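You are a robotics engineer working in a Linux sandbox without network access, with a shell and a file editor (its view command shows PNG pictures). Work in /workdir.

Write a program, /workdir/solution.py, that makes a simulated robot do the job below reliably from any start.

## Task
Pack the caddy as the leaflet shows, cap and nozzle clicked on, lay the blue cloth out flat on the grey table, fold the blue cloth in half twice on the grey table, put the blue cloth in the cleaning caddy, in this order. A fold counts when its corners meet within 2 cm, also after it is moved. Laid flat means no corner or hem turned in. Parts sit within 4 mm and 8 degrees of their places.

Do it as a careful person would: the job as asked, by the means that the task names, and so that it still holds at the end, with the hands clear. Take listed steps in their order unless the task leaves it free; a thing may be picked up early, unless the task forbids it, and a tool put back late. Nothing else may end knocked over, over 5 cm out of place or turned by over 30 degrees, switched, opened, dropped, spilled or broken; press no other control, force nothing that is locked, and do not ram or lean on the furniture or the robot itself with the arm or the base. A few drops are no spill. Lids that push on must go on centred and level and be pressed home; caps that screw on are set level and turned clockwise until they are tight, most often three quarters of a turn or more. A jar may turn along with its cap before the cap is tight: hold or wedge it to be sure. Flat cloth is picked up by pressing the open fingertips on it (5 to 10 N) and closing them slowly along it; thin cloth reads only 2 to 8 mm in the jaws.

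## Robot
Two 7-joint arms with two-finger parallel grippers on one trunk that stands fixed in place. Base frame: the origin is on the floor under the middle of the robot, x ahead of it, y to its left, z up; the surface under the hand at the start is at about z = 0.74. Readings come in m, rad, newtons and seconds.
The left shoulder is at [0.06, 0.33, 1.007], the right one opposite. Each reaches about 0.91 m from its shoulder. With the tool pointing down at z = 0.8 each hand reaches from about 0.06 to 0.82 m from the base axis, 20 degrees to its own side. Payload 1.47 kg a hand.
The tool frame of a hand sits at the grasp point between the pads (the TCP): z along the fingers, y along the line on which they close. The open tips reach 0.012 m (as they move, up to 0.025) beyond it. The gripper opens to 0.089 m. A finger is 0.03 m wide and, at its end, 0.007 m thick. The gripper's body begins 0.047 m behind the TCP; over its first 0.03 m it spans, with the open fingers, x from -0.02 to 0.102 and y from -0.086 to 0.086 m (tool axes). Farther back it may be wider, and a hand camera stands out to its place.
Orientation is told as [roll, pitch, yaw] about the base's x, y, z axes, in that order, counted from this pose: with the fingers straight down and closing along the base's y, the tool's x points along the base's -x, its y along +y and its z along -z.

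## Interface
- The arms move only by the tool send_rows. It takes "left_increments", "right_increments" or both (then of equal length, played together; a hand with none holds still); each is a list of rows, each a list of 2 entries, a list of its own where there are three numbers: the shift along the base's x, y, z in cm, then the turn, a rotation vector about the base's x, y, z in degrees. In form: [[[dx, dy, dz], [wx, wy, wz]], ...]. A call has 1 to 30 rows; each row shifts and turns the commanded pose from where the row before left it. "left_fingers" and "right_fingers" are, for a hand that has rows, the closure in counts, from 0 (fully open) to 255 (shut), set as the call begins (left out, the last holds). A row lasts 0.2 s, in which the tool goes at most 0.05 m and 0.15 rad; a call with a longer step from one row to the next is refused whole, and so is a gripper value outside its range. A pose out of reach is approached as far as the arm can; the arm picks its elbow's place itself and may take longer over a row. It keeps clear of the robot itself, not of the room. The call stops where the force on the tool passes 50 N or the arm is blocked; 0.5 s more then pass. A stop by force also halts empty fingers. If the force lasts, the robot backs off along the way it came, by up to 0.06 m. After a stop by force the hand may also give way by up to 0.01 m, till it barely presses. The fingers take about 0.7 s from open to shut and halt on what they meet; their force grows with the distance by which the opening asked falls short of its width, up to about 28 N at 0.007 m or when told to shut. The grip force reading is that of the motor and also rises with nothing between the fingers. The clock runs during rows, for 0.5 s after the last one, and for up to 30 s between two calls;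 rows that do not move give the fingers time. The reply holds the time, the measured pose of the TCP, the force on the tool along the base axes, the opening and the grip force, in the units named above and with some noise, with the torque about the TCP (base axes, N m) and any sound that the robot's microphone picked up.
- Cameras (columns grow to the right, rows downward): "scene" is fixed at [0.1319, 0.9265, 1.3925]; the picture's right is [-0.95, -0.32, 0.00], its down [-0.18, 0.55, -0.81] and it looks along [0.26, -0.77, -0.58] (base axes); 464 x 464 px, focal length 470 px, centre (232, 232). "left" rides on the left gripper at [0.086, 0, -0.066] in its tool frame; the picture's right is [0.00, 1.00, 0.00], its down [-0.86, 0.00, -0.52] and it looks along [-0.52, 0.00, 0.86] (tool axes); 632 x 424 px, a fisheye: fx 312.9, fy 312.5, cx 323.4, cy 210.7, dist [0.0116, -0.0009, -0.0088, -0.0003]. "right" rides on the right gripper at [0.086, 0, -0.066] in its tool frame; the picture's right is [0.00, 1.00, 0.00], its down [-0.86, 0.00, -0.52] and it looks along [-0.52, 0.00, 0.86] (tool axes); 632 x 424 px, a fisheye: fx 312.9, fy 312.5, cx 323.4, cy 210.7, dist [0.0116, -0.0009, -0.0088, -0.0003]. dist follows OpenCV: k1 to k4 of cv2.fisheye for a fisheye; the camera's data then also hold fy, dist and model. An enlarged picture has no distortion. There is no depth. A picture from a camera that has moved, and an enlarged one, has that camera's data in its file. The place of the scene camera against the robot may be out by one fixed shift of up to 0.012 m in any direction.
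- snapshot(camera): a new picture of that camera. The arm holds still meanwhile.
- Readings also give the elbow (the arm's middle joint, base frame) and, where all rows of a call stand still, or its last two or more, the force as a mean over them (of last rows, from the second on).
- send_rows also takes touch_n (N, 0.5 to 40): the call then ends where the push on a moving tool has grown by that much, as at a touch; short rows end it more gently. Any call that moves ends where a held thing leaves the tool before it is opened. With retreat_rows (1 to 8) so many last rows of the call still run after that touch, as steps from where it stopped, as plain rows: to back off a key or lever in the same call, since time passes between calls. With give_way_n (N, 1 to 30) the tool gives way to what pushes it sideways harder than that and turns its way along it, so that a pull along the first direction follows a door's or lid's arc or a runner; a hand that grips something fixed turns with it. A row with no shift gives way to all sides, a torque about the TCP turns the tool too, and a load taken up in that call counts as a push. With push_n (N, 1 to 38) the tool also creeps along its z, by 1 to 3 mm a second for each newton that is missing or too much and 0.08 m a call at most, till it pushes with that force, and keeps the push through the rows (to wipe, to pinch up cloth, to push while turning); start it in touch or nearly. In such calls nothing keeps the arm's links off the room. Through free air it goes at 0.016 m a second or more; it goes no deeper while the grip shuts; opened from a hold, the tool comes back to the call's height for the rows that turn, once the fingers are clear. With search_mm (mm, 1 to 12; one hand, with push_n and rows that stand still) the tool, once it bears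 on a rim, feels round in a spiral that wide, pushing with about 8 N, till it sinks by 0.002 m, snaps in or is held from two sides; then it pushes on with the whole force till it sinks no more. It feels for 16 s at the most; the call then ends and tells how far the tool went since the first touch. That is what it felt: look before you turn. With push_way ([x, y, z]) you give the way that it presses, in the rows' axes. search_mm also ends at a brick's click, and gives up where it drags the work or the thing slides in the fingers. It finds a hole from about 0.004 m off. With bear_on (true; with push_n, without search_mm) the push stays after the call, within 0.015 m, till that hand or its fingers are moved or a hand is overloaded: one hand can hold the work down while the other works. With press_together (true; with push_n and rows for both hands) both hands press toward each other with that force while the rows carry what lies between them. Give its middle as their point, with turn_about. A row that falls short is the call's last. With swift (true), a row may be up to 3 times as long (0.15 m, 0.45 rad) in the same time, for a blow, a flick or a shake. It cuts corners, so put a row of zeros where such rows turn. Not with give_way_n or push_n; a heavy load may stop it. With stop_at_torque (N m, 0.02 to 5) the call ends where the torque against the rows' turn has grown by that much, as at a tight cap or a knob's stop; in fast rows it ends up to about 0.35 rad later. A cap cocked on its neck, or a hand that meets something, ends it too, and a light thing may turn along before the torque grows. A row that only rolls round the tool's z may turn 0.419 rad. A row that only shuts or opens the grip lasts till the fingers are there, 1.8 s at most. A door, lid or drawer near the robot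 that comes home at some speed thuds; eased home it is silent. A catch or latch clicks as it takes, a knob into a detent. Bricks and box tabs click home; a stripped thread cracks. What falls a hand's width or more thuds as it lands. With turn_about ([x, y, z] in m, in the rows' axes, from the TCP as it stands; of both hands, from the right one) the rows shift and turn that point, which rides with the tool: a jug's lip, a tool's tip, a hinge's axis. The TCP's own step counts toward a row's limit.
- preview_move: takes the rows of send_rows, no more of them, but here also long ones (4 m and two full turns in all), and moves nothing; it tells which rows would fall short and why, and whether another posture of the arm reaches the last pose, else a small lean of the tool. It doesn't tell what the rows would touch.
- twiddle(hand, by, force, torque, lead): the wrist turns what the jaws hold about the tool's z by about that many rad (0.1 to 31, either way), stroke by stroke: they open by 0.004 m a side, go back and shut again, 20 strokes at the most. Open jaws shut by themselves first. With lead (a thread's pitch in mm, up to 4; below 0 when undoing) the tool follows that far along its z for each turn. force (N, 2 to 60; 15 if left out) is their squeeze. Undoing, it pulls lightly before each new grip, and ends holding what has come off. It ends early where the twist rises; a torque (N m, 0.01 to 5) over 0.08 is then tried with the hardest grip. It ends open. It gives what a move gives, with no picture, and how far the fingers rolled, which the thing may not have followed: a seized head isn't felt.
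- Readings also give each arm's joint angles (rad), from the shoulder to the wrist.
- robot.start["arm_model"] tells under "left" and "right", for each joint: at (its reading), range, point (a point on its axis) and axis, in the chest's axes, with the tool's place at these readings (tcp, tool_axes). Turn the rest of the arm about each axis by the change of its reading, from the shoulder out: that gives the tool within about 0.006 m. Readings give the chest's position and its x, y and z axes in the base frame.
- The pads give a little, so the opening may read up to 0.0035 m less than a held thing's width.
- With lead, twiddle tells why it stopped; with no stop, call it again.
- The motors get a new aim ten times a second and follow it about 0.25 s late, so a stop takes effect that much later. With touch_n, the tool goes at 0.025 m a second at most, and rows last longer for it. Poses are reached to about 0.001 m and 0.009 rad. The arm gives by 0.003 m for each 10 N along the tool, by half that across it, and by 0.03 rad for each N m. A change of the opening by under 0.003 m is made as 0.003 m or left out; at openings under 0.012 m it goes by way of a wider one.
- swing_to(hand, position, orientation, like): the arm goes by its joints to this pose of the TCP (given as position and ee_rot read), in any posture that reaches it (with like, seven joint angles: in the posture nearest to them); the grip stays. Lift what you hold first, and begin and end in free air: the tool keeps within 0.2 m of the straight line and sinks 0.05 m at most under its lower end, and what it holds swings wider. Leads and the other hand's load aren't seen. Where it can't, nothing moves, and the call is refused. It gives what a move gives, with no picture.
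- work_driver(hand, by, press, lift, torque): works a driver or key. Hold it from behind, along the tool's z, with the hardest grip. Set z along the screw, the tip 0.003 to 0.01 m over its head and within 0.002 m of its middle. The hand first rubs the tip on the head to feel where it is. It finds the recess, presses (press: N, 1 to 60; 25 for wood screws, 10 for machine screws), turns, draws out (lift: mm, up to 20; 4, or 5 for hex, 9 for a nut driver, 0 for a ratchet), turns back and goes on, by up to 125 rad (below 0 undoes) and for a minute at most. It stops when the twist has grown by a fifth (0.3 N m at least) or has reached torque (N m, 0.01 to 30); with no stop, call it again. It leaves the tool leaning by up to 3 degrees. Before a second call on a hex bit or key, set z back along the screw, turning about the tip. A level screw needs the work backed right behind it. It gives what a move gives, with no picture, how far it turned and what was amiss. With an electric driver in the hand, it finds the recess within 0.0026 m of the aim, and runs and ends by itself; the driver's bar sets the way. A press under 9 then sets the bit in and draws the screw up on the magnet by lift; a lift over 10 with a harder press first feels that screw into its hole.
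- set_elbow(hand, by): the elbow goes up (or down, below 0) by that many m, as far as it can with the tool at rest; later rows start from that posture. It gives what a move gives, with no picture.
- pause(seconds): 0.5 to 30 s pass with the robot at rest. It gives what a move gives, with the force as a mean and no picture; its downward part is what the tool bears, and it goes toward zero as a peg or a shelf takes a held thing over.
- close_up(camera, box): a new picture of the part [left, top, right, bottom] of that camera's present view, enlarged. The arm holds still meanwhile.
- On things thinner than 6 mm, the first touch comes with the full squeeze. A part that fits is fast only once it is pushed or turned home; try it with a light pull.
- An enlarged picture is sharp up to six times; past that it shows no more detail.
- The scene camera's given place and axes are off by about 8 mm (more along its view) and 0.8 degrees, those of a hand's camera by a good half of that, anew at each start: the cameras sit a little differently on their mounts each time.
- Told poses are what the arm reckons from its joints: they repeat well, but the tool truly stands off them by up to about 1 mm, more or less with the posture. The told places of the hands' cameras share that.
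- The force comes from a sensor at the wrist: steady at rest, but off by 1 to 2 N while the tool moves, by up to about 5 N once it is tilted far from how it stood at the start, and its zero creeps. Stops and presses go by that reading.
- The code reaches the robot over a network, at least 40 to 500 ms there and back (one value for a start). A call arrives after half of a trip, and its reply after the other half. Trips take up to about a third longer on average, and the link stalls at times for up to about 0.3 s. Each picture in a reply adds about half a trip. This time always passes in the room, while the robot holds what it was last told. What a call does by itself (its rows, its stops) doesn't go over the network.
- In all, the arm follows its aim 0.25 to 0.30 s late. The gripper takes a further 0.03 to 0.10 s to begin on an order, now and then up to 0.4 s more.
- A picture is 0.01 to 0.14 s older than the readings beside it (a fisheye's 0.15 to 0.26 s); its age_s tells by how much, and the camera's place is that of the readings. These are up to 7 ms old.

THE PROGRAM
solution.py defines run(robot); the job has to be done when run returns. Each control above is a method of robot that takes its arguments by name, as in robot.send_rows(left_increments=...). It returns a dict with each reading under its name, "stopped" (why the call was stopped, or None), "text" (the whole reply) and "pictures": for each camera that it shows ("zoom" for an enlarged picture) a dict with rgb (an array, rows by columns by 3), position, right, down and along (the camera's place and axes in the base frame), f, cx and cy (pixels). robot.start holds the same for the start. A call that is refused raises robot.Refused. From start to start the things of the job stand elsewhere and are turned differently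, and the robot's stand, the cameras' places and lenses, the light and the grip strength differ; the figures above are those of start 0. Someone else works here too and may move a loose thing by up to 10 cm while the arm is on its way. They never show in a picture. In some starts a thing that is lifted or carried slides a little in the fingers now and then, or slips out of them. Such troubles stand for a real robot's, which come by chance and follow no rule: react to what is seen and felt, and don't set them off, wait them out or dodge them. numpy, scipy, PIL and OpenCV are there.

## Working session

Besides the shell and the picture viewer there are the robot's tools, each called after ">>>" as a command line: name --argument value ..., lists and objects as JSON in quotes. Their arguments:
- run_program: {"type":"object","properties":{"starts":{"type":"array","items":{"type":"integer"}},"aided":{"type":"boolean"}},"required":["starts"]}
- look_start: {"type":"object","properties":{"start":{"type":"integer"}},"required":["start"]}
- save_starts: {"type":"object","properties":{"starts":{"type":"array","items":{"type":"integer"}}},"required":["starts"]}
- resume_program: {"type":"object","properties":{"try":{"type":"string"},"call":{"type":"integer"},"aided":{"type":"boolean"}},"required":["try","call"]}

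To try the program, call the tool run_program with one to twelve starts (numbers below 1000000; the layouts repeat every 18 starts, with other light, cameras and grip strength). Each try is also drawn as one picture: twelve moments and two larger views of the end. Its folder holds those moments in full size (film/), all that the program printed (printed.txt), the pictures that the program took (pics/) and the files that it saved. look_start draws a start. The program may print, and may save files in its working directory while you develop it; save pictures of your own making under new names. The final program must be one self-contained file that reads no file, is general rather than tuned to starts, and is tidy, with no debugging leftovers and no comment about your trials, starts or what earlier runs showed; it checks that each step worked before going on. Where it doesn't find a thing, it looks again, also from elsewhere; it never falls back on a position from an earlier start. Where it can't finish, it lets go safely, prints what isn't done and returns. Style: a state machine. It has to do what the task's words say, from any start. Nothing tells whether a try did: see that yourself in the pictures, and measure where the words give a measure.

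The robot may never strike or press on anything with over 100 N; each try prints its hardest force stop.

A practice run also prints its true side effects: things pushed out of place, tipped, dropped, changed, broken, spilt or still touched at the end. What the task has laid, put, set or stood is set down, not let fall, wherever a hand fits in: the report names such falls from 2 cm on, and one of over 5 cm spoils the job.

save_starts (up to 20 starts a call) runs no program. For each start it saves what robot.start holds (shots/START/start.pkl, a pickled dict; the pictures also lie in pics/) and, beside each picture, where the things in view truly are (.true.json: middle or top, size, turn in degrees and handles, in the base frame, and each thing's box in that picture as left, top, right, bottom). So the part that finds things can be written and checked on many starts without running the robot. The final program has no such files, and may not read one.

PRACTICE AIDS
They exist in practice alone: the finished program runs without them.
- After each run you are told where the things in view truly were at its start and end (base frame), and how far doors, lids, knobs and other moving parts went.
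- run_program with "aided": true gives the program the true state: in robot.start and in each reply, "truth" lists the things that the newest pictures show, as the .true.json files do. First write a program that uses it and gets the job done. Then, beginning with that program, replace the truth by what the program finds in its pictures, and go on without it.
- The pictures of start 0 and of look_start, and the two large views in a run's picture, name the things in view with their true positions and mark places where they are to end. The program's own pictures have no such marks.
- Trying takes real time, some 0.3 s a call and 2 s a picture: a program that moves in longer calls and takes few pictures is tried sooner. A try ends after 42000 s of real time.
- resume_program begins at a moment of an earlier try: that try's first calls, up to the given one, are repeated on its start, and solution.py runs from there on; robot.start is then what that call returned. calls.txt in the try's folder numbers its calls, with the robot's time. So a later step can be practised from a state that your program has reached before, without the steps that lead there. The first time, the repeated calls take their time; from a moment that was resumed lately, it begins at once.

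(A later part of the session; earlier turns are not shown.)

```bash
cd /workdir && cat src/g_pack.py && cat t/e70.py
```

```text
# ---------------------------------------------------------------- moving about

class GiveUp(Exception):
    """The job can't be finished; the message says why."""


def overhead(x, y, z=1.16, lean=31):
    """The pose that has the hand's camera over that point; at the usual lean it looks straight down."""
    R = tool_axes(0.0, np.radians(lean))
    return np.array([x, y, z]) - R @ [0.086, 0, -0.066], R


def is_low(R):
    """Whether a hand turned like that sees what is before it at a grazing angle."""
    return R[2, 2] > -0.62 or R[2, 0] < -0.3


LOAD_HEADROOM = 0.045
PARKED = {hand: (np.array([0.25, 0.64 * side, 1.02]), tool_axes(0.6 * side)) for hand, side in SIDE.items()}
LOOKOUTS = [(0.42, 0.33), (0.58, 0.2), (0.34, 0.0), (0.42, -0.4), (0.58, -0.15), (0.34, 0.47), (0.52, 0.5),
            (0.5, -0.58)]


class Worker:
    """What every stage of the job needs: safe travel, looking round, and a count of attempts."""

    def __init__(self, robot):
        self.body = Body(robot)
        self.cameras = Cameras(self.body)
        self.room = Room([arm.shoulder for arm in self.body.arms.values()])
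        self.attempts = Counter()

    def attempt(self, what, limit):
        self.attempts[what] += 1
        if self.attempts[what] > limit:
            raise GiveUp(f"could not {what}")
        return self.attempts[what]

    def route(self, hand, p, R, obstacles, load):
        """Poses from here to there, raised wherever the hand would pass too close over something; a load gets more
        room, since it may swing down between the pads."""
        way = [self.body.pose(hand)] + self.body.way_round(hand, p, R, 12)
        places, turns = (np.array(column) for column in zip(*way))
        points = np.concatenate(hand_shape(0.03, max(self.body.gap(hand), 0.03) if load is not None else FULL_GAP))
        points, headroom = (points, 0.02) if load is None else (np.r_[points, load], LOAD_HEADROOM)
        lifts = np.maximum(headroom - obstacles.clearance(places, turns, points, 0.02), 0)
        lifts = np.max([np.roll(np.pad(lifts, 1), by) for by in (-1, 0, 1)], axis=0)[1:-1]
        return list(zip(places + lifts[:, None] * UP, turns)) + [(p, R)]

    def change_posture(self, hand, p, R):
        """Lifts the hand well clear and swings the arm into its usual posture on the way to a pose."""
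        def aloft(p, R):
            places = np.linspace(at_height(p, 1.02), [0.42, 0.25 * SIDE[hand], 1.02], 6)
            arm = self.body.arms[hand]
            return places[np.minimum(arm.slack(arm.postures(places, np.array([R] * 6))), 0.25).argmax()], R

        here, turned = self.body.pose(hand)
        if here[2] < 1.0:
            rising = [(at_height(here, max(here[2], 0.93)), None), aloft(here, turned)]
            self.body.follow(self.body.through({hand: rising}))
        self.body.swing(hand, *aloft(p, R))

    def path_to(self, hand, p, R, obstacles, load):
        path = self.body.rows_along(hand, self.route(hand, p, R, obstacles, load)) + [(p, R)] * 2
        if self.body.keeps_posture(hand, path):
            return path
        self.change_posture(hand, p, R)
        return self.body.rows_along(hand, self.route(hand, p, R, obstacles, load)) + [(p, R)] * 2

    def travel(self, goals, load=None, but=(), gaps=None):
        """Takes hands to poses clear of everything known, and tells whether they got there."""
        away = {hand: goal for hand, goal in goals.items() if not self.body.is_at(hand, *goal)}
        gaps = gaps or {}
        paths = {hand: [goals[hand]] * 2 for hand, gap in gaps.items() if abs(self.body.gap(hand) - gap) > 0.003}
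        if away:
            obstacles = Obstacles(self.room.heights(but))
            paths |= {hand: self.path_to(hand, *goal, obstacles, load) for hand, goal in away.items()}
        if paths and self.body.follow(paths, {hand: gap for hand, gap in gaps.items() if hand in paths})["stopped"]:
            return False
        for hand, goal in goals.items():
            if not self.body.is_at(hand, *goal, 0.005) and self.body.is_at(hand, *goal, 0.03):
                self.body.move(hand, *goal)
        return all(self.body.is_at(hand, *goal, 0.005) for hand, goal in goals.items())

    def park(self, hand):
        if not self.body.is_at(hand, *PARKED[hand], 0.03):
            self.travel({hand: PARKED[hand]}, gaps={hand: FULL_GAP})

    def look_down_on(self, x, y):
        hand = "left" if y >= 0 else "right"
        if SIDE[hand] * self.body.at(other(hand))[1] > -0.3 or abs(y) < 0.1:
            self.park(other(hand))
        self.travel({hand: overhead(x, y)}, gaps={hand: FULL_GAP})
        return self.cameras.look(hand)

    def see_slab(self, slab, view, hidden=False):
        """Finds the caddy or the board anew in a wide view; what is packed in the caddy moves with it."""
        rough = spot_slab(slab, view, self.room)
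        laid = fit_slab(rough, view, self.room.hides(view) | hidden)
        if rough.score > 0.45 and laid.score > 0.55:
            self.room.lay(laid)
        return rough.score > 0.45 and laid.score > 0.55

    def confirm_slab(self, slab, view, hidden):
        """Tells whether a view shows the caddy or the board about where it was, and notes its exact place."""
        laid = fit_slab(self.room.slabs[slab], view, self.room.hides(view) | hidden)
        if laid.score > 0.55:
            self.room.lay(laid)
        return laid.score > 0.55

    def push_board(self, side, costs, distance):
        """Pushes against one of the board's long sides with the shut fingers of the left hand, at the best of those
        places along it."""
        board, arm, ways = self.room.slabs[BOARD], self.body.arms["left"], list(product(costs, (1, -1)))
        p = np.array([at_height(board.place([side * 0.064, along, 0]), TABLE + 0.032) for along, _ in ways])
        R = np.array([tool_axes(board.yaw + flip * np.pi / 2) for _, flip in ways])
        clear = Obstacles(self.room.heights()).clearance(p, R, np.concatenate(hand_shape(0, 0)), 0.0025) > 0
        best = np.argmax(np.minimum(arm.slack(arm.postures(p, R)), 0.3) + clear - [costs[along] for along, _ in ways])
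        p, R, push = p[best], R[best], -side * heading(board.yaw)
        self.park("right")
        if not self.travel({"left": (p + 0.035 * UP, R)}, gaps={"left": 0}):
            return
        if not self.body.move("left", p, R, step=0.005, touch_n=4)["stopped"]:
            self.body.move("left", p + distance * push, R, step=0.005, touch_n=15)
        self.body.follow(self.body.through({"left": [(p, R), (p + 0.06 * UP, R)]}))

    def see_parts(self, view):
        """Notes where the loose parts are, and gives all their sightings. A standing brush hardly shows from above,
        so the board's hole counts as a sighting of it, to be checked from close by like any other."""
        found = [matches[0] for matches in sightings(set(PARTS) - self.room.packed, view, self.room)]
        if BOARD in self.room.slabs and BRUSH not in self.room.packed:
            in_hole = at_height(self.room.slabs[BOARD].centre, HOLE_FLOOR + BRUSH.length / 2)
            found.append(Placed(BRUSH, in_hole, UP, 0.48))
        for placed in sorted(found, key=lambda placed: merit(placed) - self.room.doubt(placed)):
            if merit(placed) - self.room.doubt(placed) > 0.3:
                self.room.parts[placed.part] = placed
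        return found


# ---------------------------------------------------------------- packing the caddy

class Packer(Worker):
    """The states that take the five parts to their places, in the leaflet's order."""

    def __init__(self, robot):
        super().__init__(robot)
        self.part = self.trip = self.held = None
        self.failed, self.false_leads, self.clicked = [], [], False

    def look_round(self):
        """Learns how the cameras sit and finds the caddy, the board, the parts and the cloth."""
        self.travel({hand: overhead(0.57, 0.22 * side) for hand, side in SIDE.items()}, gaps=BOTH_OPEN)
        far = {hand: self.cameras.calibrate(hand) for hand in HANDS}
        self.travel({"left": overhead(*LOOKOUTS[0]), "right": overhead(*LOOKOUTS[3])})
        near = {hand: self.cameras.look(hand) for hand in HANDS}
        for slab, hand in ((CADDY, "right"), (BOARD, "left")):
            any(self.see_slab(slab, view) for view in (near[hand], far[hand], far[other(hand)]))
        for view in (*near.values(), *far.values()):
            self.room.see_cloth(view)
        self.see_parts(far["left"])
        self.see_parts(near["left"])
        return self.next_part if CADDY in self.room.slabs else self.find_caddy

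    def find_caddy(self):
        x, y = LOOKOUTS[(2 + self.attempt("find the caddy", 6)) % len(LOOKOUTS)]
        return self.next_part if self.see_slab(CADDY, self.look_down_on(x, y)) else self.find_caddy

    def next_part(self):
        part = next((part for part in PARTS if part not in self.room.packed), None)
        if part is not self.part:
            self.part, self.failed, self.false_leads = part, [], []
        if part is None:
            return self.after_packing
        return self.reach_for_part if part is SPRAY and part in self.room.parts else self.find_part

    def find_part(self):
        """Looks from above, first near where the part was last seen and then from elsewhere."""
        last = self.room.parts.get(self.part)
        near = np.array(LOOKOUTS[0]) if last is None else last.centre[:2]
        self.attempt(f"find the {self.part.name}", 8)

        def promise(placed):
            misled = sum(np.linalg.norm((placed.centre - lead)[:2]) < 0.02 for lead in self.false_leads)
            return merit(placed) - 0.2 * misled

        for x, y in sorted(LOOKOUTS, key=lambda lookout: np.linalg.norm(lookout - near)):
            view = self.look_down_on(x, y)
            self.see_slab(BOARD if y > 0 else CADDY, view)
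            self.room.see_cloth(view)
            leads = [placed for placed in self.see_parts(view) if placed.part is self.part and promise(placed) > 0.33]
            if leads:
                self.room.parts[self.part] = max(
                    leads, key=lambda placed: promise(placed) - min(np.linalg.norm(placed.centre[:2] - near), 0.3))
                return self.reach_for_part
        self.false_leads = []
        return self.find_part

    def see_seated(self, view):
        """The part at its place in the caddy, if that is what the picture shows."""
        self.confirm_slab(CADDY, view, seat_of(self.part, self.room).cover(view))
        seen = fit_outline(seat_of(self.part, self.room), view, np.eye(3) / 0.003, np.eye(3)[:2] / 0.02,
                           floor=CADDY_TOP + 0.003)
        return seen if seen.score > 0.4 and self.is_seated(seen) else None

    def see_part(self, hand, expected):
        """The exact place of the part, looked for where it should be and then in the whole view."""
        def promise(place):
            placed, rough_score = place
            return placed.score + 1.5 * rough_score - 2.5 * min(np.linalg.norm(placed.centre - expected.centre), 0.1)

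        for points in (expected.rings(), None):
            view = self.cameras.look(hand, points, 0.025)
            if np.linalg.norm(expected.centre - seat_of(self.part, self.room).centre) < 0.045:
                seen = self.see_seated(view)
                if seen is not None:
                    return seen
            rivals = {self.part, CAP} if self.part is SPRAY else {self.part}
            leads = [m for m in sightings(rivals, view, self.room, expected.centre) if m[0].part is self.part]
            leads = leads[:3] + [by_edges(expected, view)] * (points is not None)
            places = [(pin_down(matches, view, self.room), matches[0].score) for matches in leads if matches]
            best, _ = max(places, key=promise, default=(replace(expected, score=0.0), 0))
            if self.part is BRUSH:
                best = self.see_brush_askew(best, expected, view) or best
            if best.score > self.part.fair_fit:
                self.see_surroundings(view, best)
                return best if points is not None else replace(best, score=0.0)
        return None

    def see_brush_askew(self, best, expected, view):
        """The brush as it leans in the board's or the caddy's hole, unless the best fit has it upright in there."""
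        for slab, own in ((BOARD, np.zeros(3)), (CADDY, [*HOLES[BRUSH][:2], 0])):
            laid = self.room.slabs.get(slab)
            near = laid is not None and np.linalg.norm((laid.place(own) - expected.centre)[:2]) < 0.04
            if near and self.confirm_slab(slab, view, best.cover(view)):
                hole = self.room.slabs[slab].place(own)
                if best.score > BRUSH.fair_fit and best.tilt < 0.1 and np.linalg.norm((best.centre - hole)[:2]) < 0.005:
                    return None
                askew = askew_in(hole, BRUSH, view)
                return askew if askew.score > best.score - 0.03 and askew.tilt > 0.1 else None
        return None

    def see_surroundings(self, view, seen):
        """Sets right what a close view of a part shows of the board and of the other loose parts."""
        if BOARD in self.room.slabs:
            self.confirm_slab(BOARD, view, seen.cover(view))
        for part in set(self.room.parts) - self.room.packed - {seen.part}:
            if ruled_out(self.room.parts[part], view, seen):
                del self.room.parts[part]

    def plan(self):
        patience = 1 - min(self.attempts[f"move the {self.part.name} on"], 3) / 3
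        return Planner(self.body, self.room, self.part, self.failed).plan(self.room.parts[self.part], patience)

    def reach_for_part(self):
        """Brings a hand before the part and has a close look; goes on when the plan still holds after it."""
        self.attempt(f"reach the {self.part.name}", 16)
        expected, trip = self.room.parts[self.part], self.plan()
        if trip is None:
            hand = "left" if expected.centre[1] > 0 else "right"
            goal = self.viewpoint(hand, expected.centre)
        else:
            hand, goal = trip.hand, (stand_off(trip.pick.p, trip.pick.R), trip.pick.R)
        self.park(other(hand))
        if not self.travel({hand: goal}, gaps={hand: FULL_GAP}) and trip is not None:
            self.failed.append((hand, trip.pick.p, trip.pick.R))
            return self.reach_for_part
        seen = self.see_part(hand, expected)
        if seen is None:
            self.false_leads.append(expected.centre)
            self.failed += [(hand, trip.pick.p, trip.pick.R)] if trip else []
            return self.find_part
        self.room.parts[self.part] = seen
        if self.is_seated(seen):
            return self.note_packed
        self.trip = self.plan()
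        if self.trip is None:
            return self.make_room if seen.score else self.reach_for_part
        pick = self.trip.pick
        is_before = self.trip.hand == hand and self.body.is_at(hand, stand_off(pick.p, pick.R), pick.R, 0.035)
< truncated lines 282-299 >
...placed.centre)[:2]) < BOARD.outline[2, :2] + 0.05).all()
        if not beside or placed.centre[2] - placed.part.rise(placed.axis) > TABLE + 0.006:
            return self.find_part
        x, y, _ = board.own(placed.centre)
        places = [y + way * (placed.part.length / 2 + apart) for way, apart in product((-1, 1), (0.025, 0.05))]
        self.push_board(np.sign(x), {along: abs(along - y) + 5 * along ** 2 for along in places}, 0.034)
        return self.find_part

    def is_seated(self, placed):
        seat = seat_of(placed.part, self.room)
        return np.linalg.norm(placed.centre - seat.centre) < 0.005 and angle(placed.axis, seat.axis) < 0.12

    def holds_part(self):
        width = self.trip.grip.width(self.part)
        return 0.7 * width < self.body.gap(self.trip.hand) < width + 0.003

    def grasp_part(self):
        hand, pick, placed = self.trip.hand, self.trip.pick, self.room.parts[self.part]
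        self.attempt(f"pick up the {self.part.name}", 9)
        before = pick.p - 0.03 * pick.R[:, 2]
        self.body.follow(self.body.through({hand: [(stand_off(pick.p, pick.R), pick.R), (before, None)]}, 0.015),
                         {hand: pick.opening})
        self.body.move(hand, pick.p, pick.R, step=0.005, touch_n=4)
        if self.body.is_at(hand, pick.p, pick.R, 0.0025):
            self.body.still([hand], 1, {hand: 0})
            if self.holds_part():
                p, R = self.body.pose(hand)
                self.held = Placed(self.part, (placed.centre - p) @ R * [1, 0, 1], unit(placed.axis @ R * [1, 0, 1]))
                return self.carry_part
        self.failed.append((hand, pick.p, pick.R))
        self.let_go(hand, pick.opening)
        return self.reach_for_part

    def let_go(self, hand, opening):
        p, R = self.body.pose(hand)
        self.body.still([hand], 1, {hand: opening})
        self.body.follow(self.body.through({hand: [(p - 0.03 * R[:, 2], R), (stand_off(p, R, 0.01), R)]}, 0.015))

    def in_hand(self):
        p, R = self.body.pose(self.trip.hand)
        return Placed(self.part, p + R @ self.held.centre, R @ self.held.axis)

    def pose_for(self, target, R):
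        """The tool pose, turned as little as may be from R, that has the held part at the target."""
        axis = R @ self.held.axis
        R = turn(unit(np.cross(axis, target.axis)) * angle(axis, target.axis)) @ R
        return target.centre - R @ self.held.centre, R

    def carry_to(self, p, R):
        return self.travel({self.trip.hand: (p, R)}, self.held.rings(8).reshape(-1, 3), but=(self.part,))

    def carry_part(self):
        """Takes the part before its seat or over its stopover; a low hand first has a look at the seat from above."""
        trip, hand = self.trip, self.trip.hand
        self.attempt(f"carry the {self.part.name}", 14)
        if trip.final and is_low(trip.place.R):
            camera_side = azimuth_of(np.cross(UP, trip.place.R[:, 1]))
            R = np.array([tool_axes(camera_side, lean) for lean in (0.35, 0.1, -0.15, -0.35)])
            mouth, arm = trip.target.at(ENTRY[self.part]), self.body.arms[hand]
            p = mouth - R @ [0.05, 0, 0.12]
            steepest = np.minimum(arm.slack(arm.postures(p, R)), 0.08).argmax()
            arrived = self.carry_to(p[steepest], R[steepest])
            if arrived and self.holds_part() and not self.see_seat(self.cameras.look(hand, mouth, 0.075)):
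                return self.find_seat
        target = seat_of(self.part, self.room) if trip.final else trip.target
        p, R = self.pose_for(target, trip.place.R)
        goal = stand_off(p, R, ENTRY[self.part] + 0.02) if trip.final else p + LOAD_HEADROOM * UP
        arrived = self.holds_part() and self.carry_to(goal, R)
        if not self.holds_part():
            return self.part_dropped
        if not arrived:
            self.failed.append((hand, trip.place.p, trip.place.R))
            return self.replan_carry(well_held=not self.body.has_bumped(hand))
        return self.aim_part if trip.final else self.set_part_down

    def replan_carry(self, well_held=True):
        """Finds another end for the trip; a part that is badly held or won't go in is put down, to be taken afresh."""
        to_seat = well_held and self.attempts[f"seat the {self.part.name}"] % 3 != 2 and self.base_is_packed()
        trip = Planner(self.body, self.room, self.part, self.failed).onward(self.trip, to_seat)
        if trip is None:
            raise GiveUp(f"found nowhere to put the {self.part.name}")
        self.trip = trip
        return self.carry_part

    def base_is_packed(self):
        return self.part not in BASES or BASES[self.part][0] in self.room.packed

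    def part_dropped(self):
        below = at_height(self.in_hand().centre, TABLE + self.part.radius)
        self.room.parts[self.part] = Placed(self.part, below, heading(0))
        self.false_leads, self.held = [], None
        return self.find_part

    def feel_down(self, hand, p, R):
        """Lowers the hand towards a pose till it meets something, and tells how far above the pose that was."""
        self.body.move(hand, p - 0.002 * UP, R, step=0.003, touch_n=3)
        return self.body.at(hand)[2] - p[2]

    def press(self, hand, force, rows, **options):
        """Bears down with that force, and notes the click of a part that goes home."""
        reply = self.body.still([hand], rows, push_n=force, push_way=[0, 0, -1], **options)
        self.clicked |= any(sound in reply["text"] for sound in ("snap", "click"))

    def set_part_down(self):
        hand, target = self.trip.hand, self.trip.target
        self.attempts[f"move the {self.part.name} on"] += 1
        p, R = self.pose_for(target, self.trip.place.R)
        landed = self.body.move(hand, p + 0.012 * UP, R, step=0.005, touch_n=7)["stopped"]
        if not landed and self.feel_down(hand, p, R) < -0.0015:
            self.press(hand, 2, 2)
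        self.release()
        return self.reach_for_part if self.base_is_packed() else self.next_part

    def release(self):
        self.room.parts[self.part], self.held = self.in_hand(), None
        self.let_go(self.trip.hand, self.trip.place.opening)

    def see_held(self, view):
        """Finds how the part sits in the fingers by now: it can only have slid and turned along the pads."""
        (p, R), expected = view.tool, self.in_hand()
        turns = np.array([R[:, 1] / 0.002, np.cross(expected.axis, R[:, 1]) / 0.015])
        seen = fit_outline(expected, view, R.T / [[0.0015], [0.0002], [0.0015]], turns)
        if seen.score > 0.45:
            self.held = Placed(self.part, (seen.centre - p) @ R, seen.axis @ R)
        return seen

    def see_seat(self, view):
        """Finds the caddy, or the bottle that takes the part, where it was expected."""
        in_place = self.confirm_slab(CADDY, view, self.in_hand().cover(view))
        if self.part not in BASES:
            return in_place
        base = fit_outline(self.room.parts[BASES[self.part][0]], view, UP[None] / 0.0005, np.eye(3)[:2] / 0.01,
                           floor=CADDY_TOP + 0.003, hidden=self.in_hand().cover(view))
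        if base.score > 0.5:
            self.room.parts[base.part] = base
        return base.score > 0.5 or in_place and shows_shoulder(base, view)

    def aim_part(self):
        """Looks at the part in the hand and at its seat, which may have been moved meanwhile."""
        hand, seat = self.trip.hand, seat_of(self.part, self.room)
        view = self.cameras.look(hand, np.concatenate([seat.rings(), self.in_hand().rings()]), 0.035)
        if self.see_held(view).score < 0.3 and self.part is CAP and wrong_way_round(self.in_hand(), view):
            return self.replan_carry(well_held=False)
        return self.seat_part if is_low(view.tool[1]) or self.see_seat(view) else self.find_seat

    def find_seat(self):
        """Looks for the caddy from high up, past the held part; a bottle that has left it no longer counts as packed."""
        hand, tries = self.trip.hand, self.attempt(f"see where the {self.part.name} goes", 6)
        x, y = self.room.slabs[CADDY].centre[:2] + [-0.09, 0.07 * SIDE[hand] * (1 - tries % 2)]
        self.carry_to(*overhead(x, y, 1.2))
        view = self.cameras.look(hand)
        base, hidden = BASES[self.part][0] if self.part in BASES else None, self.in_hand().cover(view)
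        found = self.see_slab(CADDY, view, hidden) or self.confirm_slab(CADDY, view, hidden)
        if found and base and not shows_shoulder(self.room.parts[base], view):
            self.room.packed.discard(base)
        return self.replan_carry if self.holds_part() else self.part_dropped

    def seat_part(self):
        """Feels the part into its place, searching round where it lands on the rim, and presses a push fit home."""
        hand, seat, entry = self.trip.hand, seat_of(self.part, self.room), ENTRY[self.part]
        tries, pushed_on = self.attempt(f"seat the {self.part.name}", 7), self.part in BASES
        p, R = self.pose_for(seat, self.trip.place.R)
        above = p + (entry + 0.004) * UP
        self.body.follow(self.body.through({hand: [(above + 0.008 * UP, R), (above, None), (above, None)]}, 0.02))
        if not self.holds_part():
            return self.part_dropped

        def on_rim():
            return not self.clicked and self.body.at(hand)[2] - p[2] > 0.7 * entry

        self.clicked = False
        met = self.feel_down(hand, p, R) > -0.0012 or not pushed_on
        if met and self.part is NOZZLE:
            self.push_home(hand)
        if met and (on_rim() or self.part is NOZZLE and not self.clicked):
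            self.press(hand, 36 if pushed_on else 8, 3, search_mm=5)
        if met and pushed_on:
            self.push_home(hand)
        elif met and self.body.at(hand)[2] - p[2] > 0.0015:
            self.press(hand, 5, 2)
        if not met or on_rim():
            self.body.move(hand, above + 0.015 * UP, R, step=0.01)
            self.failed += [(hand, self.trip.place.p, self.trip.place.R)] * (tries > 1)
            return self.find_seat
        self.release()
        return self.check_seat

    def push_home(self, hand):
        """Pushes hard unless the part has clicked already, and takes the load off again."""
        if not self.clicked:
            self.press(hand, 37, 6)
        if self.body.force(hand)[2] > 5:
            self.press(hand, 2, 2)

    def check_seat(self):
        """Looks whether the part is in its place; for a push fit it is the click that counts."""
        hand, seat = self.trip.hand, seat_of(self.part, self.room)
        self.body.still([hand], 1, {hand: FULL_GAP})
        seen = self.see_seated(self.cameras.look(hand, seat.rings(), 0.04))
        if seen is None and self.part not in BASES:
            return self.reach_for_part
        self.room.parts[self.part] = seen or seat_of(self.part, self.room)
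        return self.note_packed

    def note_packed(self):
        if self.part in BASES and not self.clicked:
            return self.press_home
        self.room.packed.add(self.part)
        self.clicked = False
        return self.next_part

    def press_home(self):
        """Sets a part that hasn't clicked yet upright between the pads, from two sides, and presses on its top."""
        hand, seat, arm = "right", seat_of(self.part, self.room), self.body.arms["right"]
        self.attempt(f"click the {self.part.name} on", 4)
        R = np.array([tool_axes(azimuth) for azimuth in np.arange(12) * np.pi / 6])
        width = 2 * self.part.radius
        p = seat.at(0.006) + tip_length(width) * UP
        slack = arm.slack(arm.postures(np.array([p] * 12), R))
        best = np.argmax(np.min([np.roll(slack, by) for by in range(4)], axis=0))
        self.park("left")
        self.body.move(hand, self.body.at(hand) + 0.02 * UP)
        if not self.travel({hand: (p + 0.06 * UP, R[best])}, gaps={hand: FULL_GAP}):
            return self.reach_for_part
        for turned, last in ((R[best], False), (R[best - 3], True)):
            self.body.move(hand, p + 0.06 * UP, turned)
            if not self.body.move(hand, p + 0.004 * UP, turned, step=0.005, touch_n=4)["stopped"]:
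                self.body.still([hand], 1, {hand: 0})
            is_there = abs(self.body.gap(hand) - width) < 0.004
            if is_there and last:
                self.press(hand, 18, 3)
                self.press(hand, 2, 2)
            self.let_go(hand, FULL_GAP)
            if not is_there:
                return self.find_base
        p = seat.at(self.part.length) + tip_length(0) * UP + 0.0035 * turned[:, 1] * (self.part is NOZZLE)
        self.body.move(hand, p + 0.025 * UP, gap=0, step=0.002)
        if self.feel_down(hand, p - 0.003 * UP, turned) > 0:
            self.push_home(hand)
            self.clicked |= abs(self.body.at(hand)[2] - p[2]) < 0.0015
        self.body.move(hand, p + 0.04 * UP, turned, step=0.02)
        self.trip = replace(self.trip, hand=hand)
        return self.check_seat

    def find_base(self):
        """The fingers didn't find the part on its bottle: either the caddy has been moved, or the part has come off."""
        before = seat_of(self.part, self.room).centre
        self.see_slab(CADDY, self.look_down_on(*before[:2]))
        moved = np.linalg.norm(seat_of(self.part, self.room).centre - before) > 0.005
        return self.press_home if moved else self.find_part
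exec(open('/workdir/t/ed.py').read())
sub(G,'''        met = self.feel_down(hand, p, R) > -0.0012 or not pushed_on
        if met and self.part is NOZZLE:
            self.push_home(hand)
''','''        met = self.find_stem(hand, p, R) if self.part is NOZZLE else self.feel_down(hand, p, R) > -0.0012 or not pushed_on
        if met and self.part is NOZZLE:
            self.push_home(hand)
''')
sub(G,'''    def push_home(self, hand):''','''    def find_stem(self, hand, p, R):
        """Touches down round the aim till the nozzle sinks deeper at some places than at others, and leaves it at the
        middle of those: only there is its mouth over the stem. Pushed anywhere else, it would tip in the fingers."""
        def touch(shift):
            here = self.body.at(hand)
            above = at_height(p + shift, max(here[2] + 0.004, p[2] + ENTRY[NOZZLE] + 0.003))
            self.go({hand: [(at_height(here, above[2]), R), (above, R)]})
            return self.feel_down(hand, p + shift, R)

        ring = [0.0024 * heading(azimuth_of(R[:, 2]) + np.radians(by)) for by in (180, 0, 120, 300, 240, 60)]
        shifts, heights = np.array([np.zeros(3)] + ring), np.array([self.feel_down(hand, p, R)])
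        while np.ptp(heights) < 0.0012 and len(heights) < len(shifts) and heights[-1] > 0.004:
            heights = np.append(heights, touch(shifts[len(heights)]))
        deep = heights < heights.max() - 0.0009
        if heights.min() < 0.004 or not deep.any():
            return False
        return deep[-1] or touch(shifts[:len(heights)][deep].mean(0)) < heights.max() - 0.0009

    def push_home(self, hand):''')
```

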